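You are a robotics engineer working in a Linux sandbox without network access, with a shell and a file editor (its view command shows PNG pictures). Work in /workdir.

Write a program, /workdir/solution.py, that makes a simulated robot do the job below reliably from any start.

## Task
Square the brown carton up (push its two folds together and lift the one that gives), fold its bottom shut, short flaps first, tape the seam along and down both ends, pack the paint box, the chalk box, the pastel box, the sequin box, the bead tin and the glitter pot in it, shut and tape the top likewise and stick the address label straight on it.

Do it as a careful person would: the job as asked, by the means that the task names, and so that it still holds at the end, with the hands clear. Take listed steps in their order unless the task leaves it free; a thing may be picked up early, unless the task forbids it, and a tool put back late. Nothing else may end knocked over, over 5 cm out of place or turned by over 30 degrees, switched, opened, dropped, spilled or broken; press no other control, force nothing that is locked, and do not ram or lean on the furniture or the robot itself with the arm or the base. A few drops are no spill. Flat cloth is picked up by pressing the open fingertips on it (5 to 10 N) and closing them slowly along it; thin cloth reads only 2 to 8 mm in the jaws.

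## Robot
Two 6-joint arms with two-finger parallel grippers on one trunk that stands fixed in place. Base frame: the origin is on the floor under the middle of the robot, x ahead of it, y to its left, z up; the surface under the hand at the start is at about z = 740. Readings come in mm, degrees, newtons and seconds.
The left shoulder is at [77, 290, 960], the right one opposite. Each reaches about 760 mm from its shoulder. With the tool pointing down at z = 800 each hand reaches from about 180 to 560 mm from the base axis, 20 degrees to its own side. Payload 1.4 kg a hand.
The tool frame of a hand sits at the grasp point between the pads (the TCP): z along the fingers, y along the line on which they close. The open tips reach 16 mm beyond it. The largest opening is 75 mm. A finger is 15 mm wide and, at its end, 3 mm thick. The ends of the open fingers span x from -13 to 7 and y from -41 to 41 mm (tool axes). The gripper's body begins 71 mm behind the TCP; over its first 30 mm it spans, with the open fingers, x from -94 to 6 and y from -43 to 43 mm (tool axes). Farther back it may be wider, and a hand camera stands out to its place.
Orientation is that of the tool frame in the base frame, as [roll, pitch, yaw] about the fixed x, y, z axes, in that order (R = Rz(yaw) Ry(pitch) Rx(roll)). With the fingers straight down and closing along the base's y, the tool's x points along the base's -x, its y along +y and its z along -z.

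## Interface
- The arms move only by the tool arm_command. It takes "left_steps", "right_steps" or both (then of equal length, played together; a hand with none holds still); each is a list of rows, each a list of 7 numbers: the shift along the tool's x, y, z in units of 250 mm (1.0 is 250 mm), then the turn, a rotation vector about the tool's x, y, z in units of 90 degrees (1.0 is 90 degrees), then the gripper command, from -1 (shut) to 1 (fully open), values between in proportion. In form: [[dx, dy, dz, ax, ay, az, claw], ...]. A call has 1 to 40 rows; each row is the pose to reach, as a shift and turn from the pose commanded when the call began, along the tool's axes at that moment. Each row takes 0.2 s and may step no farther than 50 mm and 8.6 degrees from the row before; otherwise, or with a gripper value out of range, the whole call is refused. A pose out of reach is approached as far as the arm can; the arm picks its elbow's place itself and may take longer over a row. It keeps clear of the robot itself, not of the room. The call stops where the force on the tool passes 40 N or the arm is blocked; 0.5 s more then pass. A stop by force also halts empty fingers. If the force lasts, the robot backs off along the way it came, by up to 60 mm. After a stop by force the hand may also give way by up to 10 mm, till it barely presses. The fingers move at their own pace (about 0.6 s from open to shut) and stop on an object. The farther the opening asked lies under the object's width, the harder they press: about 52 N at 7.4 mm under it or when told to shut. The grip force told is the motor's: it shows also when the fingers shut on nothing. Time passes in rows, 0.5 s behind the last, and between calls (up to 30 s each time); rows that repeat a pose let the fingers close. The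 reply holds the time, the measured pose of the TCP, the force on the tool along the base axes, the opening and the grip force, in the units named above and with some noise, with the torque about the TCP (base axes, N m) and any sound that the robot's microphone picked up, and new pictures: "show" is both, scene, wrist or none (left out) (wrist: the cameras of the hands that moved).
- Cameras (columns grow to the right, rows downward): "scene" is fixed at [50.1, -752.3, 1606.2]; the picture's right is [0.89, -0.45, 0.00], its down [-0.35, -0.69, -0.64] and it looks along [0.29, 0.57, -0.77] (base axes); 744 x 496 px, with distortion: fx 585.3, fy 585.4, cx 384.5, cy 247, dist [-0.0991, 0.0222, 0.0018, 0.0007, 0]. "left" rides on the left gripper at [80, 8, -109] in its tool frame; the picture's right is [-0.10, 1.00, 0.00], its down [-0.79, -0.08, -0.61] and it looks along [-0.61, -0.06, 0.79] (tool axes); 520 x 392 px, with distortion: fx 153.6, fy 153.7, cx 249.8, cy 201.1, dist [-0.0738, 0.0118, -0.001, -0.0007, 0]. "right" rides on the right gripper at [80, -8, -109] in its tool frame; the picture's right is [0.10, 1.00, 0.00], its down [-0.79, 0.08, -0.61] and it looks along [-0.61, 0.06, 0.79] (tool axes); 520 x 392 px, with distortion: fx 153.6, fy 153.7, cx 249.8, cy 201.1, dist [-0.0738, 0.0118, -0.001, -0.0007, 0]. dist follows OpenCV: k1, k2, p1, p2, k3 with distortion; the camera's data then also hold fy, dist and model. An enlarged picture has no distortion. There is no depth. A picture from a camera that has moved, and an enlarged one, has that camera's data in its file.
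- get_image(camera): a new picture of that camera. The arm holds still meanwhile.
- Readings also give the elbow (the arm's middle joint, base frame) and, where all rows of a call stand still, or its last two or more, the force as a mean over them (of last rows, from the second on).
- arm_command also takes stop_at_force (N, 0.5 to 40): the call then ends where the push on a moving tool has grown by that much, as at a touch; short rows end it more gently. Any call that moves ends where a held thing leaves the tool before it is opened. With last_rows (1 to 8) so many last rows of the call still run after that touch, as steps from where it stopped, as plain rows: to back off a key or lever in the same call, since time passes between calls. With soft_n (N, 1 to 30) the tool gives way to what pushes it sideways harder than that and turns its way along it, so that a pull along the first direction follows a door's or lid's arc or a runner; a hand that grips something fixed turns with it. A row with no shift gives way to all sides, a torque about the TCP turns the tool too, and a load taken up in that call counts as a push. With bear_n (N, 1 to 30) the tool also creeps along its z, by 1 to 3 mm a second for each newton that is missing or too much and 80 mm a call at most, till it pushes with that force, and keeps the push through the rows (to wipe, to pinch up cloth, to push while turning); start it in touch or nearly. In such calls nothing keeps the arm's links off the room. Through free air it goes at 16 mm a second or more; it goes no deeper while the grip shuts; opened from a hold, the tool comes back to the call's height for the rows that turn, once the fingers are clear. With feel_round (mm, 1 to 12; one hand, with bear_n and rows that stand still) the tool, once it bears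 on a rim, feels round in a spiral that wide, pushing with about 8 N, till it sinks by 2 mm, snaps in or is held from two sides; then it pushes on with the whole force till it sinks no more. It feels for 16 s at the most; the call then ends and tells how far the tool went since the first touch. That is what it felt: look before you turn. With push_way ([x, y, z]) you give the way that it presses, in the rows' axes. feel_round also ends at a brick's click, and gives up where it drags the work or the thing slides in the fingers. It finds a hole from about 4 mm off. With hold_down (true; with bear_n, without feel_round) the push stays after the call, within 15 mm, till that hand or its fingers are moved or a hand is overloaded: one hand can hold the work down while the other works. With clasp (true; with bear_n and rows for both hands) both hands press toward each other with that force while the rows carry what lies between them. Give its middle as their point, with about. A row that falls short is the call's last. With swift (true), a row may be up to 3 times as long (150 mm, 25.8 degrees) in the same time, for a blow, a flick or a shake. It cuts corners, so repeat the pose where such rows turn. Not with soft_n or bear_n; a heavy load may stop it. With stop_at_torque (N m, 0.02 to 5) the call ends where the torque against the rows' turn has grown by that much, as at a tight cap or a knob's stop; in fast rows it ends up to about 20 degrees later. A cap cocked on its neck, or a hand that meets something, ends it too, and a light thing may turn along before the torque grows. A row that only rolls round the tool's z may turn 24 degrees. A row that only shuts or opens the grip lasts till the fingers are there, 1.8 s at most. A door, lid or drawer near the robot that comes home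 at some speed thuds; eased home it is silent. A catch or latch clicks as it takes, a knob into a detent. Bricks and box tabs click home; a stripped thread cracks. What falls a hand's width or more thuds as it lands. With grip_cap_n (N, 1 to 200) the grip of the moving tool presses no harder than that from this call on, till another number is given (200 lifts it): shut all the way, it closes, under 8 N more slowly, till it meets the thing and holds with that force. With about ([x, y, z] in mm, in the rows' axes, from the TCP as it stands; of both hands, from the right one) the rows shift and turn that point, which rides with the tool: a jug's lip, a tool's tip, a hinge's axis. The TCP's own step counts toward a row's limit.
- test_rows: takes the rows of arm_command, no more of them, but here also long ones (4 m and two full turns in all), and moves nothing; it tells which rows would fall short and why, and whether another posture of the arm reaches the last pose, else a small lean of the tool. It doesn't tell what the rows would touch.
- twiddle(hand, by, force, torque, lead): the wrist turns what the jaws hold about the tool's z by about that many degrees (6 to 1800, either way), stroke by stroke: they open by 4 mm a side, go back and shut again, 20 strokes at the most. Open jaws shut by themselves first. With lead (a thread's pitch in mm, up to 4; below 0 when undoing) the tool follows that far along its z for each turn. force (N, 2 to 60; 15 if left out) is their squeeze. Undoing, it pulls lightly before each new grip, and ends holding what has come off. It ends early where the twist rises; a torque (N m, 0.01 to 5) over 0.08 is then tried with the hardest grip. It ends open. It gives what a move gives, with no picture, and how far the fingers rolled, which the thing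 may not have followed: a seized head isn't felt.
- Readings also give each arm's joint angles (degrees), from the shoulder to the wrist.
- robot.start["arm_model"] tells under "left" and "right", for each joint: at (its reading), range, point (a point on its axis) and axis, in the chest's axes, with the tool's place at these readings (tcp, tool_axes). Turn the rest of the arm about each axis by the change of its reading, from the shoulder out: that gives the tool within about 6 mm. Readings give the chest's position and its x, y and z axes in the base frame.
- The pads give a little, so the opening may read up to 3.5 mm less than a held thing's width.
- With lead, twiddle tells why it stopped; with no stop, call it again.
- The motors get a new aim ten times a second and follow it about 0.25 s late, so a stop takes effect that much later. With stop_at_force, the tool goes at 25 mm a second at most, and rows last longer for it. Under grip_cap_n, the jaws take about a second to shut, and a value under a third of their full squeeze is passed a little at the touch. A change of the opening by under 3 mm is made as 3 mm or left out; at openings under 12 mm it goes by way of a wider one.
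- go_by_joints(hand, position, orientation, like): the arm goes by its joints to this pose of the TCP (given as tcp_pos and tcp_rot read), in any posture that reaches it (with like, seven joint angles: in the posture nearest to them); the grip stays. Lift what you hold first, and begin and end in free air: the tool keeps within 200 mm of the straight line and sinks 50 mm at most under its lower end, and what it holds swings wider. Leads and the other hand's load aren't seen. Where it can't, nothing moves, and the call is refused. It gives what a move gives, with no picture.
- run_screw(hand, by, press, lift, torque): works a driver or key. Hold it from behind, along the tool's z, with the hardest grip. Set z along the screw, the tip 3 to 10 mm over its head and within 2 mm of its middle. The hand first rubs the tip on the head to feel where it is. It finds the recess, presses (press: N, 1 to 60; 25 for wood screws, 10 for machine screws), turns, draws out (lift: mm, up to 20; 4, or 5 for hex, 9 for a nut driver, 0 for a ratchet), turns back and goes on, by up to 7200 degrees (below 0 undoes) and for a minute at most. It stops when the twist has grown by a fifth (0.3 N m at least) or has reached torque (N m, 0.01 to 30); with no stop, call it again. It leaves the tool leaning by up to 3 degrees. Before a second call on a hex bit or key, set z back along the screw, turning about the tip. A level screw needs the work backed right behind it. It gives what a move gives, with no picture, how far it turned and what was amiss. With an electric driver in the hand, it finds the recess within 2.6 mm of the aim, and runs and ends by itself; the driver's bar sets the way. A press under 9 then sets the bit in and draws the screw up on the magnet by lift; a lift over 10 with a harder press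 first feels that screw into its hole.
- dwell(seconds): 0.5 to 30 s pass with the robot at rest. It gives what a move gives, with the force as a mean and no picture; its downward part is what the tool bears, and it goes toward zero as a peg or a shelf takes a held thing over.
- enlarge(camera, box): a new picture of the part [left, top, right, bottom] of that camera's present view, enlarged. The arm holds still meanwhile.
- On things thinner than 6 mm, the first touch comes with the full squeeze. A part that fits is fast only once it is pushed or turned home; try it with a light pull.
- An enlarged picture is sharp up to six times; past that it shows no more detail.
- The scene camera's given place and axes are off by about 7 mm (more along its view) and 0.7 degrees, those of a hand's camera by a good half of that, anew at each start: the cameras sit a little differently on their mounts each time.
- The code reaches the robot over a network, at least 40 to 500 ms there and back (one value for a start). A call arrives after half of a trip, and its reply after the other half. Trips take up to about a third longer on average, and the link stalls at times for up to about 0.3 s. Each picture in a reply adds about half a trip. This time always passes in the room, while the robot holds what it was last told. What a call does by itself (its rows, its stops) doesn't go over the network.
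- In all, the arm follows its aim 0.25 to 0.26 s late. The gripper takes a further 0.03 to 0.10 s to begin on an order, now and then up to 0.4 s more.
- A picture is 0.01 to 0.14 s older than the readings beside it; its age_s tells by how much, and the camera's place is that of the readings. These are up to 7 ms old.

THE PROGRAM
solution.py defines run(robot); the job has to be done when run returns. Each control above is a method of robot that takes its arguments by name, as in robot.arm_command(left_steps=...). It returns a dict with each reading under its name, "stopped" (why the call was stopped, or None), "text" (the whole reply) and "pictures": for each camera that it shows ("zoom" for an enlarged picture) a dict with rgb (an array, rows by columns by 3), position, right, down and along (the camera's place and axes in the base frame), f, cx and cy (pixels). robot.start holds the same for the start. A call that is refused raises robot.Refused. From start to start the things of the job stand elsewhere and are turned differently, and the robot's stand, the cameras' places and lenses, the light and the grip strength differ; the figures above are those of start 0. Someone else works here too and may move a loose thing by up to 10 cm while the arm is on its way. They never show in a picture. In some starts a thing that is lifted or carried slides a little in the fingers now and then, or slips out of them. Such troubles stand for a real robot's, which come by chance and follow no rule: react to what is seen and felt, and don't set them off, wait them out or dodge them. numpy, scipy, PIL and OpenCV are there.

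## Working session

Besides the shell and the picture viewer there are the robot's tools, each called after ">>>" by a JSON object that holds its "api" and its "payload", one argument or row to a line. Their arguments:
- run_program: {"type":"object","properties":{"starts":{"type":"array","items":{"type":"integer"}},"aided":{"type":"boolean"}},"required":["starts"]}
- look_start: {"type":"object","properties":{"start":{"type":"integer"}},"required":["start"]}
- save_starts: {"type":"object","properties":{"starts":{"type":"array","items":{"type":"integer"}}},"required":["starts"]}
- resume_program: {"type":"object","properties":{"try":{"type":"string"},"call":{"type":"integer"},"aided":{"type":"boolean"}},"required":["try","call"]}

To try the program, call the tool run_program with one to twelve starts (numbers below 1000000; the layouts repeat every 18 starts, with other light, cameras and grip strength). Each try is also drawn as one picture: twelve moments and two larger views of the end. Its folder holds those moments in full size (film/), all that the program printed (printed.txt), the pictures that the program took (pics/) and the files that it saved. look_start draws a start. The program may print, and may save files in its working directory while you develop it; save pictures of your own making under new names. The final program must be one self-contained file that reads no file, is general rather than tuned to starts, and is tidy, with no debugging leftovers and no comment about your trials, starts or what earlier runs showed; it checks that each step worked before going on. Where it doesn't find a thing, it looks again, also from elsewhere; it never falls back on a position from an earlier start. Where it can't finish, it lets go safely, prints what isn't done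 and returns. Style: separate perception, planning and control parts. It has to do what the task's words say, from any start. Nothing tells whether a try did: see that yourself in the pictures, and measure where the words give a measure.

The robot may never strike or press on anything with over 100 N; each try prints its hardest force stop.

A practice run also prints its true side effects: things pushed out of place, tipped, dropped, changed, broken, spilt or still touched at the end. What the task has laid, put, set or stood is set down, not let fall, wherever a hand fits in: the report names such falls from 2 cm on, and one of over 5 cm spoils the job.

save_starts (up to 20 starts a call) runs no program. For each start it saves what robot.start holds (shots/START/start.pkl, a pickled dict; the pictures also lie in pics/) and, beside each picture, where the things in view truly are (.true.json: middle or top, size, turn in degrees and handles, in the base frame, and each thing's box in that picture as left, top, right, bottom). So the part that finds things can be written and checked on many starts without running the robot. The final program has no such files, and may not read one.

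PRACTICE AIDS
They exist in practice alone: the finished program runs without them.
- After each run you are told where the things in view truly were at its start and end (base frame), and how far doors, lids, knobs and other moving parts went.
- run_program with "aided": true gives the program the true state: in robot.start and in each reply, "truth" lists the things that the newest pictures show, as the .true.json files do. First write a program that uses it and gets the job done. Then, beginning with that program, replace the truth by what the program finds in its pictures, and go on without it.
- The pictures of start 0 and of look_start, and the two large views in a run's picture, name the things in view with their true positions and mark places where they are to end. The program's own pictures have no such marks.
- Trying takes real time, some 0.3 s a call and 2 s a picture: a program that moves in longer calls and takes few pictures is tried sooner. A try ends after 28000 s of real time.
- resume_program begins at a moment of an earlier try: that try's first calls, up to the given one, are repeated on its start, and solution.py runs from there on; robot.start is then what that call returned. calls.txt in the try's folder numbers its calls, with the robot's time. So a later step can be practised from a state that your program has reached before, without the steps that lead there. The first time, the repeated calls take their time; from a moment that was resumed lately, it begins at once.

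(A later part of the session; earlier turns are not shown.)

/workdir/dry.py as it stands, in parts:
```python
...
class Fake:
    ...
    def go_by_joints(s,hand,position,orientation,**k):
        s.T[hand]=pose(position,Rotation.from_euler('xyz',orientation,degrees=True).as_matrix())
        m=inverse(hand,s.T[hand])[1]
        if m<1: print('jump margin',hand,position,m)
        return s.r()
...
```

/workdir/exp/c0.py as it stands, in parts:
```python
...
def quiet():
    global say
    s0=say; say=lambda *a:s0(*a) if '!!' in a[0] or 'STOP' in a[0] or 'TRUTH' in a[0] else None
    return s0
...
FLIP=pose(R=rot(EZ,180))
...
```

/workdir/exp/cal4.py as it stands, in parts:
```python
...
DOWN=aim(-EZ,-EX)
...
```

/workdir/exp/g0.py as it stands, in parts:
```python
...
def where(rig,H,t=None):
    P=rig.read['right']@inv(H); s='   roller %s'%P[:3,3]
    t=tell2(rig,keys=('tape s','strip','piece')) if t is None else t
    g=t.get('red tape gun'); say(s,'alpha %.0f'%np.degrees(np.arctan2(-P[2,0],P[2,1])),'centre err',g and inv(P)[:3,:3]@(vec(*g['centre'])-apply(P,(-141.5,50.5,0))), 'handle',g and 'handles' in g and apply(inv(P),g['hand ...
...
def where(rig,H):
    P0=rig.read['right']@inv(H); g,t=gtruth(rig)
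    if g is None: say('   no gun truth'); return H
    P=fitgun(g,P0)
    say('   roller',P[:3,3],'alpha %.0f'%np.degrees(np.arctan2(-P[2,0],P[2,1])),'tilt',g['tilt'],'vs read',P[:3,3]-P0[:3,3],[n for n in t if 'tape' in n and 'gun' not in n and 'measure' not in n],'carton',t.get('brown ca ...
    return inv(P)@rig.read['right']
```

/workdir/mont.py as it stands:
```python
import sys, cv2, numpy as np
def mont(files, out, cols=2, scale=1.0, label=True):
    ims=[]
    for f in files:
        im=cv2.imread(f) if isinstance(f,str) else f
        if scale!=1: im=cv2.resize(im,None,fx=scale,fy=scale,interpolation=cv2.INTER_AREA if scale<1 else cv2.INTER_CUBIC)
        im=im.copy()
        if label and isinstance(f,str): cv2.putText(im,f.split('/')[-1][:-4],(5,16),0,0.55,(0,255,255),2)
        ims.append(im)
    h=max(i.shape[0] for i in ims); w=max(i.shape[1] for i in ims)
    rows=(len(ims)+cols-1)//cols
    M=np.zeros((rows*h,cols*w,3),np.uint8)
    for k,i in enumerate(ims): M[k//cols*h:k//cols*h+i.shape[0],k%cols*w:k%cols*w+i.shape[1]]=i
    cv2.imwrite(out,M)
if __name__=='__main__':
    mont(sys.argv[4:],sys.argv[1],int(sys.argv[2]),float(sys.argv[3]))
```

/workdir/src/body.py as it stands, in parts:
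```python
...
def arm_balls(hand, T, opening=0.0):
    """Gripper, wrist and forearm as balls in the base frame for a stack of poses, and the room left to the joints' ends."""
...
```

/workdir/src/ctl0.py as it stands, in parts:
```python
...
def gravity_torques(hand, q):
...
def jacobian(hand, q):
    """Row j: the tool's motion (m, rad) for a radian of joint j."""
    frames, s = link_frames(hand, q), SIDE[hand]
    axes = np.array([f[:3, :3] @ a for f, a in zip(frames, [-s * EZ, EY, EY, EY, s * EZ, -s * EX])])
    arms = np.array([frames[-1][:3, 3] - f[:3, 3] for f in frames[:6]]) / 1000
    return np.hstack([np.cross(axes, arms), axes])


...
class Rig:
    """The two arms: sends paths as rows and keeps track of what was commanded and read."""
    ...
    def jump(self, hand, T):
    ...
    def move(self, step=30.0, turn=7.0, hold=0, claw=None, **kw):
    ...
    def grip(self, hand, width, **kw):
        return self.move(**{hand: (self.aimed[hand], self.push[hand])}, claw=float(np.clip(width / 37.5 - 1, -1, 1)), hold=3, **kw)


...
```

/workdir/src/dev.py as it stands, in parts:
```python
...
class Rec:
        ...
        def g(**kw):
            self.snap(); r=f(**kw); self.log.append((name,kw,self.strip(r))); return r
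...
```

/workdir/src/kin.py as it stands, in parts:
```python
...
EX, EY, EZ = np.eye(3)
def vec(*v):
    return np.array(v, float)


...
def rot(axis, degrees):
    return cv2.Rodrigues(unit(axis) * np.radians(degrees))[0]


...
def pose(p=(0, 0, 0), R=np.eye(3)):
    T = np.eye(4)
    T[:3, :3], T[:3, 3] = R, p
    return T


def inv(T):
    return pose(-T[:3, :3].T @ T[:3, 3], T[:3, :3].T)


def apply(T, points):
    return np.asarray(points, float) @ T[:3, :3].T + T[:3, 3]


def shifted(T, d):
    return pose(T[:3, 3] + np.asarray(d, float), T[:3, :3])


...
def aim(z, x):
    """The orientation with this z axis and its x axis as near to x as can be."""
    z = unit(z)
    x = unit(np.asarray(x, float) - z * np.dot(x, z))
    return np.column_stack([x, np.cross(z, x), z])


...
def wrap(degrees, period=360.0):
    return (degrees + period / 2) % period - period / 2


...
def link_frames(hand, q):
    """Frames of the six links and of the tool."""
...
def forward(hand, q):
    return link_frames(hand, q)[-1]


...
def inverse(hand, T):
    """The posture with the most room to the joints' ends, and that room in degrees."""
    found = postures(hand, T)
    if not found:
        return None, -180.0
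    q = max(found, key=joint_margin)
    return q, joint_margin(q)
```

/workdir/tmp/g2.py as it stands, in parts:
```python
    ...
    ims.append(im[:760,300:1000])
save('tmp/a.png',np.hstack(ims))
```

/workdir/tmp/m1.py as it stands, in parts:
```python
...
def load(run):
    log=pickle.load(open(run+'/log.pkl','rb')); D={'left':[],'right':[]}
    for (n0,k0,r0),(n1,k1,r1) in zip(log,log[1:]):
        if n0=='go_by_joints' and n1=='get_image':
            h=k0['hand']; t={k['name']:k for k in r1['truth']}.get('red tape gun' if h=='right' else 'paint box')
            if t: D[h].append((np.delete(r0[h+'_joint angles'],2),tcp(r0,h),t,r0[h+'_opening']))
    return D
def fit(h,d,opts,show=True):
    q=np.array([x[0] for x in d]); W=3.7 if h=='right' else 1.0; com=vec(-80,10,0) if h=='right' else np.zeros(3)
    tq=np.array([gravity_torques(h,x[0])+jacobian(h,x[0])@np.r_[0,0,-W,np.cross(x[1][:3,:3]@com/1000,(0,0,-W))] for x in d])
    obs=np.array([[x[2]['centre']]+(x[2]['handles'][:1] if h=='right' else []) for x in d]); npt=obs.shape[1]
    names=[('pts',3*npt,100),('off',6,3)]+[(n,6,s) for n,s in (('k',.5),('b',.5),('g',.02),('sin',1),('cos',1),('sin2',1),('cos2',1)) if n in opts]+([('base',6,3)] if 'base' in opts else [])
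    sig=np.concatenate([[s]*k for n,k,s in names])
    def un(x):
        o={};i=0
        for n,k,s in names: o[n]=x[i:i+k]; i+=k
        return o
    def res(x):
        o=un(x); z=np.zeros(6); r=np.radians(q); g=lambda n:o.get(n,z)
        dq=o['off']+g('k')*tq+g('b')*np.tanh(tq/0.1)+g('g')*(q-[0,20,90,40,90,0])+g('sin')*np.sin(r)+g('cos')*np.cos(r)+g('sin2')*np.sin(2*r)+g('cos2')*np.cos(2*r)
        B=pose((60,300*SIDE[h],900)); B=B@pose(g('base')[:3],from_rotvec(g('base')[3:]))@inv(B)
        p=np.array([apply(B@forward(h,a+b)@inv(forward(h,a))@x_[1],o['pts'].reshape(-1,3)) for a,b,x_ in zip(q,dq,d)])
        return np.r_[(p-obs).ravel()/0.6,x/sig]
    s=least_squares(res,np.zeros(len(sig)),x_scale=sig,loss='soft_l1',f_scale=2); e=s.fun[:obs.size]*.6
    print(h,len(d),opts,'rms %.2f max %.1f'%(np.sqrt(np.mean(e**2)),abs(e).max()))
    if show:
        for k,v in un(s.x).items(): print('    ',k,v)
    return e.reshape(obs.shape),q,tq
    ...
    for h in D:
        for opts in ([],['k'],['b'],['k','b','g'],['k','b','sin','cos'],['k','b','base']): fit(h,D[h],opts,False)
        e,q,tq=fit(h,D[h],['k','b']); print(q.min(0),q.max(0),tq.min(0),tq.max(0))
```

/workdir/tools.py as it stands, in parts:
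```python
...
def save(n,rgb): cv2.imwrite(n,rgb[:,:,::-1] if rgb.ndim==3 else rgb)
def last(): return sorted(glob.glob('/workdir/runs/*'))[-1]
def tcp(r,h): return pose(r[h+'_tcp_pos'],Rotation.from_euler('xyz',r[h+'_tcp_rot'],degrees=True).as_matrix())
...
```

```bash
cd /workdir && cat > tmp/m2.py <<'EOF'
from m1 import *
D=load(last())
off={'left':vec(0.19,0.0,0.1,1.5,-0.03,0.36),'right':vec(-0.44,-0.45,1.1,0.5,-0.65,-1.4)}
for h in D:
    for q,T,t,o in D[h][:26]:
        tq=gravity_torques(h,q); e=off[h]+vec(0,0.02,0.04,0.05,0,0)*tq+vec(0,0.1,0.1,0.15,0.36,0)*np.tanh(tq/0.1)
        Tt=forward(h,q+e)@inv(forward(h,q))@T
        print(h[0],q.round(),apply(inv(Tt),t['centre']).round(),apply(inv(Tt),t['handles'][0]).round() if h=='right' else '',o,'g',(Tt[2,:3]*-1).round(1))
EOF
cd tmp && PYTHONPATH=/workdir:/workdir/tmp && cd .. && PYTHONPATH=/workdir:/workdir/tmp python3 tmp/m2.py
```

```text
Traceback (most recent call last):
  File "/workdir/tmp/m2.py", line 1, in <module>
    from m1 import *
  File "/workdir/tmp/m1.py", line 1, in <module>
    from tools import *
  File "/workdir/tools.py", line 2, in <module>
    exec(open('/workdir/src/kin.py').read())
    ~~~~^^^^^^^^^^^^^^^^^^^^^^^^^^^^^^^^^^^^
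  File "<string>", line 2, in <module>
ModuleNotFoundError: No module named 'cv2'
```

```bash
cd /workdir && cat py; ./py tmp/m2.py
```

```text
#!/bin/bash
cd /workdir; PYTHONPATH=/workdir:$PYTHONPATH exec python3 "$@"
l [22. 52. 31. 75. 71. 16.] [4. 0. 9.]  44.6 g [0.2 0.4 0.9]
l [ 8. 14. 30. 57. 72. 14.] [17.  7. 21.]  44.6 g [0.9 0.3 0.2]
l [ 28.  21.  30.   9. 114.  38.] [ 6. -5. 10.]  44.6 g [ 0.6  0.7 -0.4]
l [ 23.   6.  33.   6. 173.  74.] [14.  1. 10.]  44.6 g [-0.5  0.9 -0.1]
l [ 14.  16.  40.  28. 160.  16.] [ 7. -2.  9.]  44.6 g [ 0.9  0.3 -0. ]
l [ 16.  27.  67.  43. 121. -10.] [ 4.  4. 11.]  44.6 g [ 0.6 -0.5  0.6]
l [ -6.  30.  74.  60.  87. -61.] [8. 7. 6.]  44.6 g [ 0.2 -0.2  1. ]
l [  2.  37.  84.  35. 114. -14.] [1. 3. 9.]  44.6 g [ 0.3 -0.5  0.8]
l [-26.  34.  73.  33. 111.  28.] [ 5. -7.  9.]  44.6 g [0.7 0.  0.8]
l [-32.  24.  46.  66. 140.  70.] [10. -5.  9.]  44.6 g [0.8 0.4 0.5]
l [-21.  12.  70.  27. 136.  -6.] [ 8. -1. 11.]  44.6 g [ 0.9 -0.4  0.3]
l [-17.   9. 106. -27. 120. -49.] [ 7. -1. 13.]  44.6 g [ 0.7 -0.7  0. ]
l [-17.  16.  88. -49.  98.  27.] [ 9. -2. 14.]  44.6 g [ 0.7  0.5 -0.5]
l [-14.  25.  79. -67.  67.  96.] [ 5. -2. 13.]  44.6 g [ 0.2  0.7 -0.7]
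l [-40.  33.  78. -75.  12.  40.] [8. 7. 9.]  44.6 g [ 1.  -0.2 -0.2]
l [-25.  17. 104. -54.  32.  75.] [ 5. -0. 13.]  44.6 g [ 0.5  0.8 -0.2]
l [-26. -10. 115. -79.  24.  24.] [ 9.  4. 11.]  44.6 g [ 0.8 -0.5 -0.3]
l [-10.  16. 120. -67.  19.  52.] [ 2.  4. 10.]  44.6 g [ 0.8  0.6 -0.1]
l [-19. -14. 116. -30.  22.   5.] [ 7.  4. 10.]  44.6 g [ 1.  -0.2 -0.1]
l [-13. -10. 126.  15.   8.  15.] [2. 1. 8.]  44.6 g [0.5 0.8 0.1]
l [ -7.   9. 140.  37.  50.  28.] [ 3. -6.  7.]  44.6 g [-0.4  0.5  0.8]
l [  0.  -5. 137. -10.  43. -54.] [ 9.  7. 11.]  44.6 g [ 0.8 -0.4  0.4]
l [  4.  -1. 102. -29.  91. -87.] [17.  3. 15.]  44.6 g [ 0.1 -1.  -0.3]
l [ 18.  17.  80. -25.  79. -44.] [14.  4. 15.]  44.6 g [ 0.7 -0.7 -0.3]
l [ 25.   9. 130.  -7.  95. -79.] [19.  8. 14.]  44.6 g [ 0.1 -0.7  0.7]
l [ 31.  11. 148. -54.  95. -90.] [20.  4. 16.]  44.6 g [-0.  -1.   0.3]
r [-25.  47.  28.  49.  98. -69.] [-49.  23.  19.] [45.  5. 18.] 21.8 g [0.2 0.8 0.6]
r [-21.  28.  46.  34.  68. -66.] [-46.  20.  23.] [48.  2. 22.] 21.8 g [0.5 0.8 0.3]
r [-19.  34.  27.  56. 129. -80.] [-47.  19.  18.] [46.  2. 17.] 21.8 g [-0.2  0.9  0.4]
r [  -6.   27.   49.   20.  149. -102.] [-51.  14.  15.] [42. -3. 15.] 21.8 g [-0.3  0.9  0.1]
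r [  4.  53.  27.  18. 151. -48.] [-43.  35.  16.] [49. 13. 15.] 21.8 g [0.5 0.9 0.1]
r [-10.  45.  28.  53. 169. -83.] [-53.  14.  16.] [41. -3. 15.] 21.8 g [-0.5  0.8  0.1]
r [-16.   9.  47.  67. 152. -43.] [-54.   5.  12.] [40. -9. 11.] 21.8 g [0.2 0.9 0.3]
r [ -1.  26.  83.  69. 106. -60.] [-56.  11.  13.] [37. -7. 12.] 21.8 g [-0.2  0.1  1. ]
r [  1. -13.  87.  76.  89. -79.] [-52.  12.  16.] [42. -7. 14.] 21.8 g [0.1 0.5 0.9]
r [ 15.  -3.  90.  43. 106.  -2.] [-54.  18.  20.] [39. -0. 17.] 21.8 g [0.7 0.2 0.6]
r [ -5.  -4.  76.  53. 105. -11.] [-56.  17.  17.] [38. -1. 15.] 21.8 g [0.7 0.3 0.6]
r [-14. -13. 106.  45.  95.  26.] [-54.  23.  18.] [39.  4. 15.] 21.8 g [ 0.6 -0.2  0.8]
r [-11. -12. 111.  -1. 108.  84.] [-46.  22.  21.] [46.  4. 18.] 21.8 g [ 0.2 -1.   0.2]
r [ 21.  -9. 112. -81. 136.  35.] [-46.  20.  20.] [48.  2. 17.] 21.8 g [-0.  -0.8 -0.6]
r [  4.   7.  86. -53. 176. -48.] [-55.  21.  17.] [38.  4. 16.] 21.8 g [ 1.   0.  -0.1]
r [  -0.    8.   73.  -82.  148. -114.] [-56.  18.  17.] [38.  2. 15.] 21.8 g [ 0.8  0.4 -0.5]
r [-22.  11.  97. -62. 173. -73.] [-55.  22.  17.] [38.  3. 14.] 21.8 g [ 0.8  0.5 -0.1]
r [ -7.  26.  87. -70. 159. -88.] [-59.  19.  18.] [35.  3. 16.] 21.8 g [ 0.7  0.7 -0.3]
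r [ -10.   36.   34.  -81.  156. -106.] [-55.  19.  16.] [39.  2. 13.] 21.8 g [ 0.9  0.1 -0.4]
r [-27.  45.  28. -52. 173. -39.] [-49.  20.  16.] [45.  3. 14.] 21.8 g [ 0.9 -0.5 -0.1]
r [-24.  40.  27. -44. 167. -46.] [-51.  20.  15.] [43.  4. 13.] 21.8 g [ 0.9 -0.3 -0.2]
r [ -5.  44.  77. -30. 146. -37.] [-60.  22.  18.] [33.  5. 17.] 21.8 g [0.8 0.7 0. ]
r [  7.  29.  64. -12. 156. -74.] [-58.  21.  18.] [35.  3. 16.] 21.8 g [ 0.3  0.9 -0. ]
r [ 26.  26.  48. -21. 108. -61.] [-48.  16.  23.] [45. -3. 20.] 21.8 g [ 0.5  0.6 -0.5]
r [  8.  41.  48.   0. 129.  16.] [-47.  23.  22.] [46.  6. 16.] 21.8 g [ 1.  -0.2  0. ]
r [  0.  11.  64.  50. 110. -61.] [-51.  15.  19.] [43. -4. 14.] 21.8 g [0.2 0.8 0.6]
```

```bash
cd /workdir && cat > tmp/m3.py <<'EOF'
from m1 import *
log=pickle.load(open(last()+'/log.pkl','rb')); o=[]
for (n0,k0,r0),(n1,k1,r1) in zip(log,log[1:]):
    if n0=='go_by_joints' and n1=='get_image':
        h=k0['hand']; p=r1['pictures'][h]; C=pose(p['position'],aim(p['along'],p['right'])); M=inv(tcp(r0,h))@C
        o.append((M[:3,3].round(1).tolist(),(tcp(r0,h)[:3,3]-k0['position']).round().tolist()))
for x in o[:8]+o[50:56]: print(x)
for n,k,r in log[:12]: print(n,r.get('left_tcp_pos'),r.get('right_tcp_pos'),r.get('right_tcp_rot'),[(t['name'],t['centre']) for t in r.get('truth',[]) if 'gun' in t['name']])
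EOF
./py tmp/m3.py
```

```text
([81.1, -4.3, -107.1], [-3.0, 2.0, -36.0])
([83.6, -3.9, -107.2], [-1.0, 3.0, -24.0])
([79.0, -5.8, -106.3], [4.0, -2.0, -32.0])
([79.1, -6.4, -108.4], [16.0, 2.0, -26.0])
([80.7, -7.7, -108.7], [11.0, 5.0, -43.0])
([79.4, -7.9, -108.3], [10.0, -5.0, -19.0])
([79.1, -7.3, -108.2], [-4.0, 2.0, -8.0])
([80.6, -8.1, -109.2], [-4.0, 6.0, -23.0])
([79.0, 7.6, -108.6], [0.0, -0.0, -8.0])
([78.9, 8.7, -109.2], [-4.0, 2.0, -3.0])
([78.4, 7.4, -109.3], [-2.0, -0.0, -1.0])
([81.0, 3.6, -111.0], [-7.0, 5.0, -12.0])
([81.6, 6.5, -110.9], [-3.0, -0.0, -1.0])
([79.8, 6.3, -108.9], [1.0, 0.0, -6.0])
start [315.5, 537.4, 956.5] [312.4, -117.8, 996.0] [179.5, 0.1, -179.9] []
arm_command [476.1, 185.5, 765.2] [312.4, -117.7, 996.0] [179.5, 0.2, -179.9] []
arm_command [474.8, 185.9, 762.9] [312.4, -117.7, 996.0] [179.5, 0.2, -179.9] []
arm_command [476.4, 186.2, 955.4] [312.4, -117.7, 996.0] [179.5, 0.2, -179.9] []
go_by_joints [476.6, 185.8, 955.1] [417.0, -512.0, 903.6] [-177.7, 1.1, -158.5] [('red tape gun', [446.0, -473.0, 769.0])]
arm_command [476.7, 186.2, 955.1] [417.2, -512.6, 787.9] [-177.9, 0.9, -158.0] [('red tape gun', [446.0, -473.0, 769.0])]
arm_command [476.7, 186.1, 955.1] [417.8, -513.1, 784.0] [-177.8, 0.7, -158.1] [('red tape gun', [452.0, -477.0, 769.0])]
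arm_command [476.8, 186.1, 955.0] [412.8, -509.3, 964.1] [-178.9, -0.2, -158.1] [('red tape gun', [448.0, -474.0, 947.0])]
go_by_joints [476.7, 186.0, 954.9] [595.9, -617.9, 1116.1] [-124.7, 13.0, -133.1] [('red tape gun', [632.0, -582.0, 1090.0])]
get_image None None None [('red tape gun', [630.0, -581.0, 1086.0])]
go_by_joints [477.0, 186.2, 955.1] [620.2, -486.5, 1222.7] [-109.5, 29.8, -97.4] [('red tape gun', [638.0, -438.0, 1222.0])]
get_image None None None [('red tape gun', [639.0, -439.0, 1210.0])]
```

```bash
cd /workdir && sed -i "s/for k in r1\['truth'\]/for k in r0['truth']/" tmp/m1.py && ./py tmp/m1.py
```

```text
left 45 [] rms 2.13 max 5.9
left 45 ['k'] rms 1.97 max 6.8
left 45 ['b'] rms 2.06 max 6.1
left 45 ['k', 'b', 'g'] rms 1.79 max 5.4
left 45 ['k', 'b', 'sin', 'cos'] rms 1.71 max 5.4
left 45 ['k', 'b', 'base'] rms 1.41 max 5.7
left 45 ['k', 'b'] rms 1.97 max 6.8
     pts [12.85 -1.59  9.56]
     off [-0.03  1.49 -2.14  1.32  0.34 -0.25]
     k [-0.   -0.03  0.11  0.71  0.56  0.06]
     b [ 0.    0.04 -0.06 -0.22  0.16  0.72]
[ -40.   -13.6   29.5  -79.     7.7 -107.3] [ 40.   51.9 162.6  74.8 173.4  95.8] [ 0.    2.99  2.96 -0.19 -0.57 -0.04] [ 0.   13.84  7.05  1.74  0.58  0.04]
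right 45 [] rms 3.71 max 21.0
right 45 ['k'] rms 3.52 max 19.6
right 45 ['b'] rms 3.70 max 21.0
right 45 ['k', 'b', 'g'] rms 3.44 max 20.7
right 45 ['k', 'b', 'sin', 'cos'] rms 3.25 max 18.8
right 45 ['k', 'b', 'base'] rms 3.49 max 20.7
right 45 ['k', 'b'] rms 3.46 max 19.7
     pts [-45.71  16.15  18.66  48.    -1.96  13.06]
     off [-0.19  0.88 -1.37  1.86 -1.76 -1.34]
     k [0.   0.01 0.1  0.5  0.47 0.07]
     b [-0.    0.02 -0.04 -1.32 -0.27  0.28]
[ -27.1  -16.2   24.5  -81.5   57.9 -114. ] [ 25.6  53.2 145.7  76.5 176.1 104.6] [ 0.    3.92  4.55 -0.34 -0.64 -0.14] [ 0.   15.06  8.48  2.41  1.04  0.13]
```

```bash
cd /workdir && python3 - <<'EOF'
s=open('tmp/m1.py').read()
s=s.replace("('sin2',1),('cos2',1))","('sin2',1),('cos2',1),('sin3',1),('cos3',1),('dir',.5),('lag',.5))").replace("+g('cos2')*np.cos(2*r)","+g('cos2')*np.cos(2*r)+g('sin3')*np.sin(3*r)+g('cos3')*np.cos(3*r)+g('dir')*dr+g('lag')*lag")
s=s.replace("    obs=np.array","    dr=np.tanh(np.diff(q,axis=0,prepend=q[:1])/2); lag=np.array([x[0]-x[4] for x in d])\n    obs=np.array")
s=s.replace("r0[h+'_opening']))","r0[h+'_opening'],inverse(h,pose(k0['position'],Rotation.from_euler('xyz',k0['orientation'],degrees=True).as_matrix()))[0]))")
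s=s[:s.index("        for opts in")]+"""        for opts in (['k','dir'],['k','lag'],['k','sin2','cos2'],['k','sin3','cos3'],['k','sin','cos','sin2','cos2','base']): fit(h,D[h],opts,'dir' in opts)
        e,q,tq=fit(h,D[h],['k'],False)
        for a,b,x in list(zip(e,q,D[h]))[:20]: print(b.round(),a[-1].round(),(b-x[4]).round(1),np.abs(forward(h,b)-x[1])[:3,3].max().round(1))
"""
open('tmp/m1.py','w').write(s)
EOF
./py tmp/m1.py
```

```text
left 45 ['k', 'dir'] rms 1.90 max 6.9
     pts [12.8  -2.23  9.64]
     off [-0.01  1.54 -2.1   1.12  0.38 -0.93]
     k [ 0.   -0.03  0.09  0.75  1.    0.11]
     dir [-0.08 -0.   -0.    0.12  0.17  0.1 ]
left 45 ['k', 'lag'] rms 1.85 max 5.6
left 45 ['k', 'sin2', 'cos2'] rms 1.67 max 5.2
left 45 ['k', 'sin3', 'cos3'] rms 1.74 max 5.7
left 45 ['k', 'sin', 'cos', 'sin2', 'cos2', 'base'] rms 1.12 max 4.1
left 45 ['k'] rms 1.97 max 6.8
[22. 52. 31. 75. 71. 16.] [-2. -0.  0.] [ 0.2  1.1 -0.2  0.4  0.5 -0.2] 0.6
[ 8. 14. 30. 57. 72. 14.] [ 2. -2. -7.] [-0.  -1.9  0.3 -1.2  0.6  0.2] 0.5
[ 28.  21.  30.   9. 114.  38.] [ 2.  1. -0.] [-0.   0.1  0.8  0.9 -0.1 -0.3] 0.2
[ 23.   6.  33.   6. 173.  74.] [4. 1. 1.] [ 0.  -0.3  0.   0.7  0.5 -0.2] 0.5
[ 14.  16.  40.  28. 160.  16.] [ 1.  2. -3.] [ 0.1  0.1  0.8  0.   0.1 -0.3] 0.7
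[ 16.  27.  67.  43. 121. -10.] [-2. -1. -2.] [-0.1  1.1 -0.4  0.9 -0.4  0.3] 0.4
[ -6.  30.  74.  60.  87. -61.] [-0.  2. -2.] [-0.3 -0.1  0.7  0.   0.2  0.2] 0.1
[  2.  37.  84.  35. 114. -14.] [-2.  2. -2.] [-0.1 -0.1  0.1  0.5 -0.5  0. ] 0.6
[-26.  34.  73.  33. 111.  28.] [-1.  0. -1.] [-0.8  1.1  0.1  0.9  0.  -0.1] 0.2
[-32.  24.  46.  66. 140.  70.] [-1.  3.  0.] [-0.1 -0.3  0.4  0.3 -0.2 -0.3] 0.4
[-21.  12.  70.  27. 136.  -6.] [-1.  2.  0.] [-0.   0.7 -0.1  0.8 -0.   0.2] 0.2
[-17.   9. 106. -27. 120. -49.] [-2.  4.  1.] [-0.3  0.5  0.1  0.8 -0.2  0.2] 0.3
[-17.  16.  88. -49.  98.  27.] [ 2.  2. -1.] [-0.   0.2  0.6  1.2  0.3 -0.2] 0.6
[-14.  25.  79. -67.  67.  96.] [-1. -3.  0.] [-0.1 -0.4  0.7  1.1 -0.2 -0.4] 0.5
[-40.  33.  78. -75.  12.  40.] [-1. -2. -2.] [-0.4  0.1  0.1  1.4 -0.5 -0.7] 0.4
[-25.  17. 104. -54.  32.  75.] [-0.  0.  0.] [ 0.1  1.  -0.3 -0.2 -0.7  0.1] 0.3
[-26. -10. 115. -79.  24.  24.] [ 3.  1. -1.] [ 0.1 -0.3 -0.6  0.1 -0.6  0.3] 0.3
[-10.  16. 120. -67.  19.  52.] [-0. -2. -1.] [ 0.1  1.1  0.1  1.3 -0.  -0.3] 0.3
[-19. -14. 116. -30.  22.   5.] [ 3.  2. -1.] [ 0.  -0.4  0.1  0.8 -0.3 -0.2] 0.4
[-13. -10. 126.  15.   8.  15.] [-0. -2. -1.] [-0.2  0.3  0.3  0.5  0.7 -0.4] 0.6
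right 45 ['k', 'dir'] rms 3.49 max 20.1
     pts [-45.68  16.25  17.96  48.45   0.48  12.33]
     off [-0.24  1.14 -1.82  0.88 -1.83 -2.92]
     k [-0.    0.01  0.11  0.34  0.08  0.56]
     dir [ 0.1  -0.02  0.06  0.07  0.31 -0.24]
right 45 ['k', 'lag'] rms 3.32 max 19.9
right 45 ['k', 'sin2', 'cos2'] rms 3.23 max 18.2
right 45 ['k', 'sin3', 'cos3'] rms 3.22 max 16.1
right 45 ['k', 'sin', 'cos', 'sin2', 'cos2', 'base'] rms 3.05 max 17.6
right 45 ['k'] rms 3.52 max 19.6
[-25.  47.  28.  49.  98. -69.] [1. 1. 3.] [ 0.1  1.4  1.6  3.2  0.  -0.4] 0.2
[-21.  28.  46.  34.  68. -66.] [-1.  2. -4.] [ 0.2  0.8 -0.2  4.3  0.2 -0.7] 0.4
[-19.  34.  27.  56. 129. -80.] [3. 3. 5.] [-0.2  0.2  3.6  3.1 -0.7 -0.4] 0.3
[  -6.   27.   49.   20.  149. -102.] [1. 0. 1.] [ 0.3  1.6  0.7  4.2 -0.8 -0.4] 0.5
[  4.  53.  27.  18. 151. -48.] [-1. -0. 16.] [ 0.4  2.6  1.3  4.5 -0.4 -0.4] 0.3
[-10.  45.  28.  53. 169. -83.] [-0.  1. -0.] [-0.3 -0.6  4.9 -0.8 -2.1 -1.3] 0.3
[-16.   9.  47.  67. 152. -43.] [  1.  -0. -10.] [-0.  -0.4  0.8  3.5 -0.9 -0.7] 0.3
[ -1.  26.  83.  69. 106. -60.] [-0. -4.  1.] [ 0.2  2.7  0.9  0.4 -1.6 -0.1] 0.4
[  1. -13.  87.  76.  89. -79.] [ 1. -1.  3.] [ 0.  -0.2  1.   1.9  0.5 -0.2] 0.5
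[ 15.  -3.  90.  43. 106.  -2.] [-5.  2. -1.] [ 0.1  1.2  0.8  4.9 -0.4 -0.5] 0.4
[ -5.  -4.  76.  53. 105. -11.] [-4.  1. -1.] [-0.3  1.6  1.6  4.5 -0.3 -0.5] 0.4
[-14. -13. 106.  45.  95.  26.] [-4.  4.  1.] [ 0.1  2.   0.9  5.9  0.4 -0.2] 0.2
[-11. -12. 111.  -1. 108.  84.] [ 1.  9. -1.] [-0.2  1.7  1.   5.6 -0.5  0.6] 0.3
[ 21.  -9. 112. -81. 136.  35.] [3. 8. 1.] [0.  0.5 0.4 1.  1.8 0.3] 0.4
[  4.   7.  86. -53. 176. -48.] [ 2.  1. -2.] [ 0.1  1.3  1.1  0.5  3.3 -1.9] 0.2
[  -0.    8.   73.  -82.  148. -114.] [-5. -0.  1.] [ 0.1  0.7  0.7  1.4  3.4 -0.3] 0.2
[-22.  11.  97. -62. 173. -73.] [ 0. -1.  1.] [-0.3  2.   1.2  3.4  3.6 -0.9] 0.1
[ -7.  26.  87. -70. 159. -88.] [-3. -2. -1.] [ 0.6  2.   1.5  3.3  2.4 -0.9] 0.3
[ -10.   36.   34.  -81.  156. -106.] [-5. -1. -2.] [ 0.   0.9  0.1  0.4  3.5 -0.5] 0.4
[-27.  45.  28. -52. 173. -39.] [1. 1. 0.] [-0.2  1.4  1.4  0.9  4.1  0.5] 0.7
```

```bash
cd /workdir && cat > exp/e21.py <<'EOF'
def experiment(robot):
    rig=Rig(robot); quiet(); rng=np.random.default_rng(2); h='left'; s=1
    b=vec(465,187,754); T=pose(b+(0,0,3),rot(EZ,wrap(158,180))@DOWN)
    if inverse('left',T)[1]<5: T=T@FLIP
    rig.move(left=[shifted(T,(0,0,100)),T],step=20,hold=2); rig.grip('left',0); rig.move(left=shifted(T,(0,0,200))); robot.get_image(camera=h)
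    rig.jump('right',pose((300,-500,1000),DOWN))
    def ok(q):
        T=forward(h,q); c,r,m=arm_balls(h,T,40); P=np.vstack([c[:-3],apply(T,[(0,0,30)])]); q2=inverse(h,T)[0]
        return m>2 and q2 is not None and abs(q2-q).max()<1 and P[:,2].min()>820 and P[:,0].min()>150 and P[:,0].max()<760 and (P[:,1].min()>80 or (P[:,0]-0.5*(P[:,2]-740)).max()<560) and P[:,1].min()>-200 and P[:,1].max()<750
    def go(q):
        C=forward(h,q)
        try: r=robot.go_by_joints(hand=h,position=C[:3,3].tolist(),orientation=Rotation.from_matrix(C[:3,:3]).as_euler('xyz',degrees=True).tolist())
        except robot.Refused: return
        robot.dwell(seconds=1.0)
    for q0 in (vec(10,5,95,10,90,0),vec(30,10,90,50,60,50)):
        for j in range(6):
            vals=np.arange(-120,181,[15,12,15,20,25,28][j]); qs=[q0+np.eye(6)[j]*(v-q0[j]) for v in vals]; qs=[q for q in qs if ok(q)]
            for q in qs+qs[-2::-2]: go(q)
            go(q0)
EOF
./b exp/g0.py exp/c0.py exp/e21.py
```

```text
solution.py:405: UserWarning: Gimbal lock detected. Setting third angle to zero since it is not possible to uniquely determine all angles.
  try: experiment(robot)
solution.py:399: UserWarning: Gimbal lock detected. Setting third angle to zero since it is not possible to uniquely determine all angles.
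  self.snap(); r=f(**kw); self.log.append((name,kw,self.strip(r))); return r
   !! margin left -3.3625605146231123 [16.2 49.5 39.1 91.4 90.  -5.8]
   !! margin left -3.3625605146231123 [16.2 49.5 39.1 91.4 90.  -5.8]
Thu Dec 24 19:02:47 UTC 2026
```

>>> {"api": "run_program", "payload": {
  "starts": [4],
  "aided": true
}}

```text
start 4: the program ran to its end; ended at 390 s after 285 calls; force stops 0; side effects: order paints is still touched; picture: runs/040_start4/film.png
truly, at the start (base frame, mm): brown carton middle [441.0, -61.0, 742.0], turned -110.0 degrees; paint box middle [465.0, 187.0, 754.0], turned 158.0 degrees; brown carton inside top [400.0, -45.0, 828.0], turned -110.0 degrees; chalk box middle [345.0, 187.0, 751.0], turned -102.0 degrees; pastel box middle [447.0, 299.0, 750.0], turned -51.0 degrees; sequin box middle [589.0, 113.0, 752.0], turned 129.0 degrees; bead tin middle [569.0, 216.0, 752.0], turned -116.0 degrees; glitter pot middle [677.0, 190.0, 756.0], turned 167.0 degrees; address label middle [681.0, -525.0, 815.0], turned -95.0 degrees; wooden gift tray middle [350.0, 480.0, 755.0], turned -90.0 degrees; round tape measure middle [394.0, 658.0, 752.0], turned 90.0 degrees; brown carton back bottom flap middle [294.0, -187.0, 752.0], turned to 0.0 degrees (shut 90.0, open 0.0); ribbon roll middle [220.0, 658.0, 753.0], turned 90.0 degrees; needle case middle [451.0, 658.0, 763.0], turned 90.0 degrees; brown carton right bottom flap middle [285.0, -221.0, 745.0], turned to -0.0 degrees (shut 90.0, open 0.0); brown carton back wall middle [382.0, -220.0, 752.0], turned to 178.0 degrees (shut 90.0, open 0.0)
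truly, at the end (base frame, mm): brown carton middle [441.0, -61.0, 742.0], turned -110.0 degrees; paint box middle [331.0, -5.0, 1025.0], turned -160.0 degrees; brown carton inside top [400.0, -45.0, 828.0], turned -110.0 degrees; chalk box middle [345.0, 187.0, 751.0], turned -102.0 degrees; pastel box middle [447.0, 299.0, 750.0], turned -51.0 degrees; sequin box middle [589.0, 113.0, 752.0], turned 129.0 degrees; bead tin middle [569.0, 216.0, 752.0], turned -116.0 degrees; glitter pot middle [677.0, 190.0, 756.0], turned 167.0 degrees; address label middle [681.0, -525.0, 815.0], turned -95.0 degrees; red tape gun middle [446.0, -473.0, 769.0], turned 23.0 degrees; brown carton left bottom flap middle [369.0, 4.0, 749.0], turned to 0.0 degrees (shut 90.0, open 0.0); brown carton front bottom flap middle [353.0, -28.0, 742.0], turned to 0.0 degrees (shut 90.0, open 0.0); brown carton left wall middle [454.0, -28.0, 749.0], turned to 2.0 degrees (shut 90.0, open 0.0); brown carton back bottom flap middle [294.0, -187.0, 752.0], turned to 0.0 degrees (shut 90.0, open 0.0); brown carton left top flap middle [538.0, -59.0, 749.0], turned to 0.0 degrees (shut 90.0, open 0.0); brown carton right wall middle [369.0, -253.0, 745.0], turned to 2.0 degrees (shut 90.0, open 0.0)
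truly, parts that move: brown carton back bottom flap turns from 90 (shut) to 0 (open) degrees: 0 at the start, 0 to 0 on the way, 0 at the end; brown carton right bottom flap turns from 90 (shut) to 0 (open) degrees: -0 at the start, -0 to -0 on the way, -0 at the end; brown carton back wall turns from 90 (shut) to 0 (open) degrees: 178 at the start, 178 to 178 on the way, 178 at the end; brown carton left bottom flap turns from 90 (shut) to 0 (open) degrees: 0 at the start, 0 to 0 on the way, 0 at the end; brown carton left wall turns from 90 (shut) to 0 (open) degrees: 2 at the start, 2 to 2 on the way, 2 at the end; brown carton front bottom flap turns from 90 (shut) to 0 (open) degrees: 0 at the start, 0 to 0 on the way, 0 at the end; brown carton left top flap turns from 90 (shut) to 0 (open) degrees: 0 at the start, 0 to 0 on the way, 0 at the end; brown carton right wall turns from 90 (shut) to 0 (open) degrees: 2 at the start, 2 to 2 on the way, 2 at the end
solution.py:405: UserWarning: Gimbal lock detected. Setting third angle to zero since it is not possible to uniquely determine all angles.
  try: experiment(robot)
```

```bash
cd /workdir && cat > tmp/m4.py <<'EOF'
from m1 import *
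def load2(run):
    log=pickle.load(open(run+'/log.pkl','rb')); d=[]; h='left'
    for (n0,k0,r0),(n1,k1,r1) in zip(log,log[1:]):
        if n1=='dwell':
            t={k['name']:k for k in r1['truth']}.get('paint box')
            if t: d.append((np.delete(r1[h+'_joint angles'],2),tcp(r1,h),t,r1[h+'_opening'],inverse(h,pose(k0['position'],Rotation.from_euler('xyz',k0['orientation'],degrees=True).as_matrix()))[0]))
    return d
if __name__=='__main__':
    d=load2(last())
    for opts in ([],['b'],['dir'],['g'],['base'],['sin','cos'],['sin2','cos2'],['sin3','cos3']): fit('left',d,opts+['k'],False)
    fit('left',d,['k','b','base','g'])
EOF
./py tmp/m4.py
```

```text
left 140 ['k'] rms 2.35 max 9.7
left 140 ['b', 'k'] rms 2.34 max 9.6
left 140 ['dir', 'k'] rms 2.32 max 11.2
left 140 ['g', 'k'] rms 2.17 max 7.6
left 140 ['base', 'k'] rms 2.09 max 7.7
left 140 ['sin', 'cos', 'k'] rms 2.02 max 7.5
left 140 ['sin2', 'cos2', 'k'] rms 2.01 max 7.4
left 140 ['sin3', 'cos3', 'k'] rms 2.06 max 7.6
left 140 ['k', 'b', 'base', 'g'] rms 2.02 max 7.4
     pts [16.84 -0.24 10.99]
     off [ 0.03  0.02 -1.38  2.43  0.23  0.27]
     k [-0.    0.01  0.14 -0.28 -0.28  0.08]
     b [-0.    0.   -0.04 -0.21  0.07  1.3 ]
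     g [-0.   -0.   -0.01 -0.01 -0.    0.  ]
     base [ 4.26  0.51 -5.06  0.2  -0.33 -0.02]
```

```bash
cd /workdir && cat > tmp/m5.py <<'EOF'
from m4 import *
d=load2(last()); h='left'
off=vec(0.19,0.0,0.1,1.5,-0.03,0.36); o=[]
for q,T,t,op,qc in d:
    tq=gravity_torques(h,q); e=off+vec(0,0.02,0.04,0.05,0,0)*tq+vec(0,0.1,0.1,0.15,0.36,0)*np.tanh(tq/0.1)
    Tt=forward(h,q+e)@inv(forward(h,q))@T; o.append(np.r_[q,apply(inv(Tt),t['centre'])])
o=np.array(o); im=np.full((760,1500,3),255,np.uint8); C=[(255,0,0),(0,160,0),(0,0,255),(200,150,0),(200,0,200),(0,170,170)]
for j in range(6): cv2.polylines(im,[np.c_[10+np.arange(len(o))*10.5,200-o[:,j]*1.1].astype(np.int32)],False,C[j],1)
for v in range(-10,31,5): cv2.line(im,(0,640-v*11),(1500,640-v*11),(220,220,220)); cv2.putText(im,str(v),(0,640-v*11),0,.4,(0,0,0))
for j in range(3): cv2.polylines(im,[np.c_[10+np.arange(len(o))*10.5,640-o[:,6+j]*11].astype(np.int32)],False,C[j],2)
save('tmp/a.png',im)
EOF
./py tmp/m5.py
```

```text
(no output)
```

View /workdir/tmp/a.png

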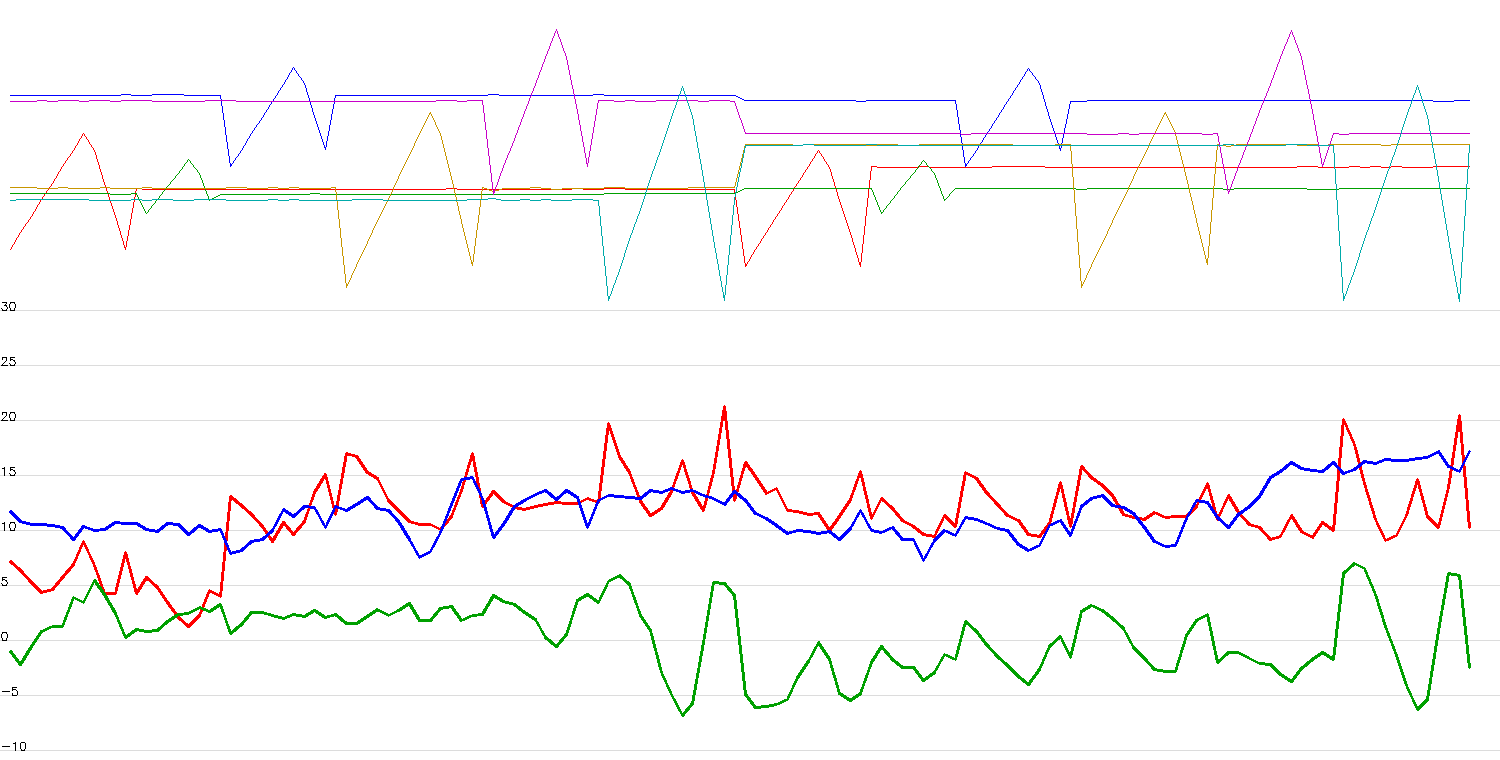

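```bash
cd /workdir && cat > tmp/m6.py <<'EOF'
from m4 import *
d=load2(last()); h='left'
q=np.array([x[0] for x in d]); obs=np.array([x[2]['centre'] for x in d]); N=len(d)
tq=np.array([gravity_torques(h,x[0])+jacobian(h,x[0])[:,2]*-1 for x in d]); Ts=np.array([x[1] for x in d])
dr=np.zeros((N,6))
for i in range(1,N): dr[i]=np.where(abs(q[i]-q[i-1])>3,np.sign(q[i]-q[i-1]),dr[i-1])
P0=vec(10,0,10)
def Jp(i):
    J=jacobian(h,q[i]); return (J[:,:3]*1000+np.cross(J[:,3:],Ts[i,:3,:3]@P0)).T*np.pi/180
J=np.array([Jp(i) for i in range(N)]); R=Ts[:,:3,:3]; r=np.radians(q); y=obs-Ts[:,:3,3]; Fr=np.array([link_frames(h,a) for a in q])
sk=lambda v:np.cross(np.eye(3),v[:,None,:]).transpose(0,2,1)
B={'pts':(R,100),'off':(J,3),'k':(J*tq[:,None],.5),'b':(J*np.tanh(tq/.1)[:,None],.5),'dir':(J*dr[:,None],.5),'g':(J*(q-q.mean(0))[:,None],.02),
 'basep':(np.tile(np.eye(3),(N,1,1)),5),'baser':(sk(Ts[:,:3,3]-(60,300,900))*np.pi/180,1),'links':(np.concatenate([Fr[:,k,:3,:3] for k in range(5)],2),2),
 'field':(np.concatenate([np.eye(3)*((Ts[:,k,3]-Ts[:,k,3].mean())/300)[:,None,None] for k in range(3)],2),5)}
for n in (1,2,3,4): B['h%d'%n]=(np.concatenate([J*np.sin(n*r)[:,None],J*np.cos(n*r)[:,None]],2),1)
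def run(opts,steps=(21,),show=False):
    blocks=[(n,*B[n]) for n in ['pts','off']+opts]+[('s%d'%s,R*(np.arange(N)>=s)[:,None,None],10) for s in steps]
    A=np.concatenate([b[1] for b in blocks],2).reshape(3*N,-1); sig=np.concatenate([[b[2]]*b[1].shape[2] for b in blocks])
    x=np.linalg.solve(A.T@A/.25+np.diag(sig**-2.),A.T@y.ravel()/.25); e=(y.ravel()-A@x).reshape(N,3)
    if show:
        i=0
        for n,M,s in blocks: print('   ',n,x[i:i+M.shape[2]]); i+=M.shape[2]
    return np.sqrt(np.mean(e**2)),e
st=[21]
for it in range(2):
    s=min(range(2,N-1),key=lambda s:run(['k','b','basep','baser','h1'],st+[s])[0]); st.append(s); print(st,run(['k','b','basep','baser','h1'],st)[0])
print('none',run([],st)[0])
sel=[]
for it in range(4):
    sc={n:round(run(sel+[n],st)[0],2) for n in B if n not in sel+['pts','off']}; print(sel,{k:float(v) for k,v in sc.items()}); sel.append(min(sc,key=sc.get))
run(sel,st,True)
EOF
./py tmp/m6.py
```

```text
[21, 120] 0.7263942275618492
[21, 120, 26] 0.6476213741314045
none 1.1731175553810558
[] {'k': 1.1, 'b': 1.13, 'dir': 1.14, 'g': 1.02, 'basep': 0.91, 'baser': 1.12, 'links': 1.08, 'field': 0.77, 'h1': 0.98, 'h2': 0.98, 'h3': 1.02, 'h4': 1.1}
['field'] {'k': 0.7, 'b': 0.76, 'dir': 0.73, 'g': 0.74, 'basep': 0.68, 'baser': 0.74, 'links': 0.66, 'h1': 0.7, 'h2': 0.7, 'h3': 0.72, 'h4': 0.73}
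['field', 'links'] {'k': 0.63, 'b': 0.65, 'dir': 0.62, 'g': 0.64, 'basep': 0.66, 'baser': 0.66, 'h1': 0.61, 'h2': 0.62, 'h3': 0.64, 'h4': 0.65}
['field', 'links', 'h1'] {'k': 0.61, 'b': 0.61, 'dir': 0.57, 'g': 0.61, 'basep': 0.61, 'baser': 0.61, 'h2': 0.61, 'h3': 0.61, 'h4': 0.61}
    pts [10.08 -1.53  9.38]
    off [ 0.02  0.55 -0.73  1.78 -0.51 -0.19]
    field [-0.97 -0.92  5.48  1.07 -1.66 -0.21 -5.96  0.62 -1.6 ]
    links [-0.99 -0.23  3.38  0.12 -0.23  2.21  1.1  -0.23  0.53 -1.22 -0.23  0.53  0.    2.1   0.53]
    h1 [-0.12  0.2   0.38 -0.01  0.49  0.11 -0.19  0.75  0.05  0.45  0.77  0.01]
    dir [ 0.11 -0.    0.03  0.03  0.   -0.2 ]
    s21 [ 3.69  0.45 -0.27]
    s120 [-0.97  0.05  5.86]
    s26 [3.91 0.17 2.26]
```

```bash
cd /workdir && sed -i '/^st=\[21\]/,$d' tmp/m6.py && cat >> tmp/m6.py <<'EOF'
st=[21,26,120]
B['baser']=(B['baser'][0],3); B['basep']=(B['basep'][0],15)
for o in (['basep','baser'],['basep','baser','k'],['basep','baser','k','b','dir'],['basep','baser','k','b','links']): print(o,run(o,st)[0])
run(['basep','baser','k','b','dir'],st,True)
EOF
./py tmp/m6.py; ./py - <<'EOF'
from tools import *
import pprint
for s in (0,4,7):
    d=pickle.load(open('shots/%d/start.pkl'%s,'rb')); print(d['chest position'],d['chest axes']); m=d['arm_model']['left']
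    if s==4: pprint.pprint(m,width=200,compact=True)
EOF
```

```text
['basep', 'baser'] 0.7079891003668117
['basep', 'baser', 'k'] 0.6633501896593759
['basep', 'baser', 'k', 'b', 'dir'] 0.6307520949254166
['basep', 'baser', 'k', 'b', 'links'] 0.6383801571301368
    pts [ 9.79 -1.23  7.13]
    off [-1.63  0.5   0.03  1.48  0.48 -0.1 ]
    basep [ 7.09  0.07 -2.36]
    baser [-0.07 -1.01 -1.76]
    k [ 0.    0.04  0.    0.24  0.2  -0.04]
    b [ 0.    0.01  0.    0.12  0.11 -0.41]
    dir [ 0.09  0.    0.03  0.03  0.02 -0.11]
    s21 [ 4.23  0.49 -0.53]
    s26 [3.42 0.07 2.6 ]
    s120 [-0.87 -0.07  6.06]
[0.0, -0.0, 959.9] [[1.0, 0.0, 0.0], [0.0, 1.0, 0.0], [0.0, 0.0, 1.0]]
[0.2, 0.1, 960.2] [[1.0, 0.0, 0.0], [0.0, 1.0, 0.0], [0.0, 0.0, 1.0]]
{'at': [-38.01, 23.93, 0.0, 80.87, 74.49, 90.96, -37.95],
 'axis': [[0.0, 0.0, -1.0], [-0.6158, 0.7879, 0.0], [0.0, 0.0, 0.0], [-0.6158, 0.7879, 0.0], [-0.6158, 0.7879, 0.0], [0.7879, 0.6157, 0.0123], [0.0006, -0.0208, 0.9998]],
 'point': [[60.0, 300.0, -40.9], [75.8, 312.3, 0.0], [75.8, 312.3, 0.0], [160.2, 378.2, 241.3], [358.9, 533.5, 236.7], [390.7, 558.4, 163.2], [359.6, 534.8, 127.4]],
 'range': [[-148.0, 173.0], [-88.0, 118.0], [0.0, 0.0], [2.0, 175.0], [-88.0, 88.0], [2.0, 178.0], [-118.0, 118.0]],
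 'slides': [False, False, False, False, False, False, False],
 'tcp': [315.5, 537.5, -3.5],
 'tool_axes': [[-1.0, -0.0011, 0.0006], [-0.0011, 0.9998, 0.0208], [-0.0006, 0.0208, -0.9998]]}
[-0.1, -0.1, 960.0] [[1.0, 0.0004, 0.0], [-0.0004, 1.0, 0.0], [0.0, 0.0, 1.0]]
```

```bash
cd /workdir && cat > tmp/m7.py <<'EOF'
src=open('tmp/m6.py').read()
src=src[:src.index('st=[21,26,120]')].replace("d=load2(last()); h='left'","h='right'; d=load('runs/039_start4')[h]").replace("x[2]['centre'] for","(np.array(x[2]['centre'])+x[2]['handles'][0])/2 for").replace("(60,300,900)","(60,-300,900)").replace("[:,2]*-1","[:,2]*-3.7")
exec(src)
B['baser']=(B['baser'][0],3); B['basep']=(B['basep'][0],15); st=[]
o=['basep','baser','k']
for it in range(5):
    s=min(range(1,N),key=lambda s:run(o,st+[s])[0]); st.append(s); print(st,run(o,st)[0],run(['k'],st)[0])
run(o,st,True)
EOF
./py tmp/m7.py
```

```text
[34] 2.5884172925789883 2.6227777680466553
[34, 5] 2.440133327471528 2.49878338423095
[34, 5, 4] 1.9389048905703758 2.0474241905994357
[34, 5, 4, 24] 1.6397413907646163 1.8085105477853485
[34, 5, 4, 24, 7] 1.50848095628154 1.6478262860269979
    pts [-0.69  7.04 15.87]
    off [ 1.89  0.68 -0.34  0.91 -0.13 -0.07]
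    basep [ 4.94  1.71 -1.16]
    baser [ 0.05 -1.1  -2.08]
    k [ 0.    0.04  0.09  0.34 -0.06  0.2 ]
    s34 [ 7.85  1.1  -1.91]
    s5 [-13.31 -22.55  -2.16]
    s4 [10.09 18.09  1.61]
    s24 [ 5.57 -1.   -0.02]
    s7 [-0.43  5.94  1.87]
```

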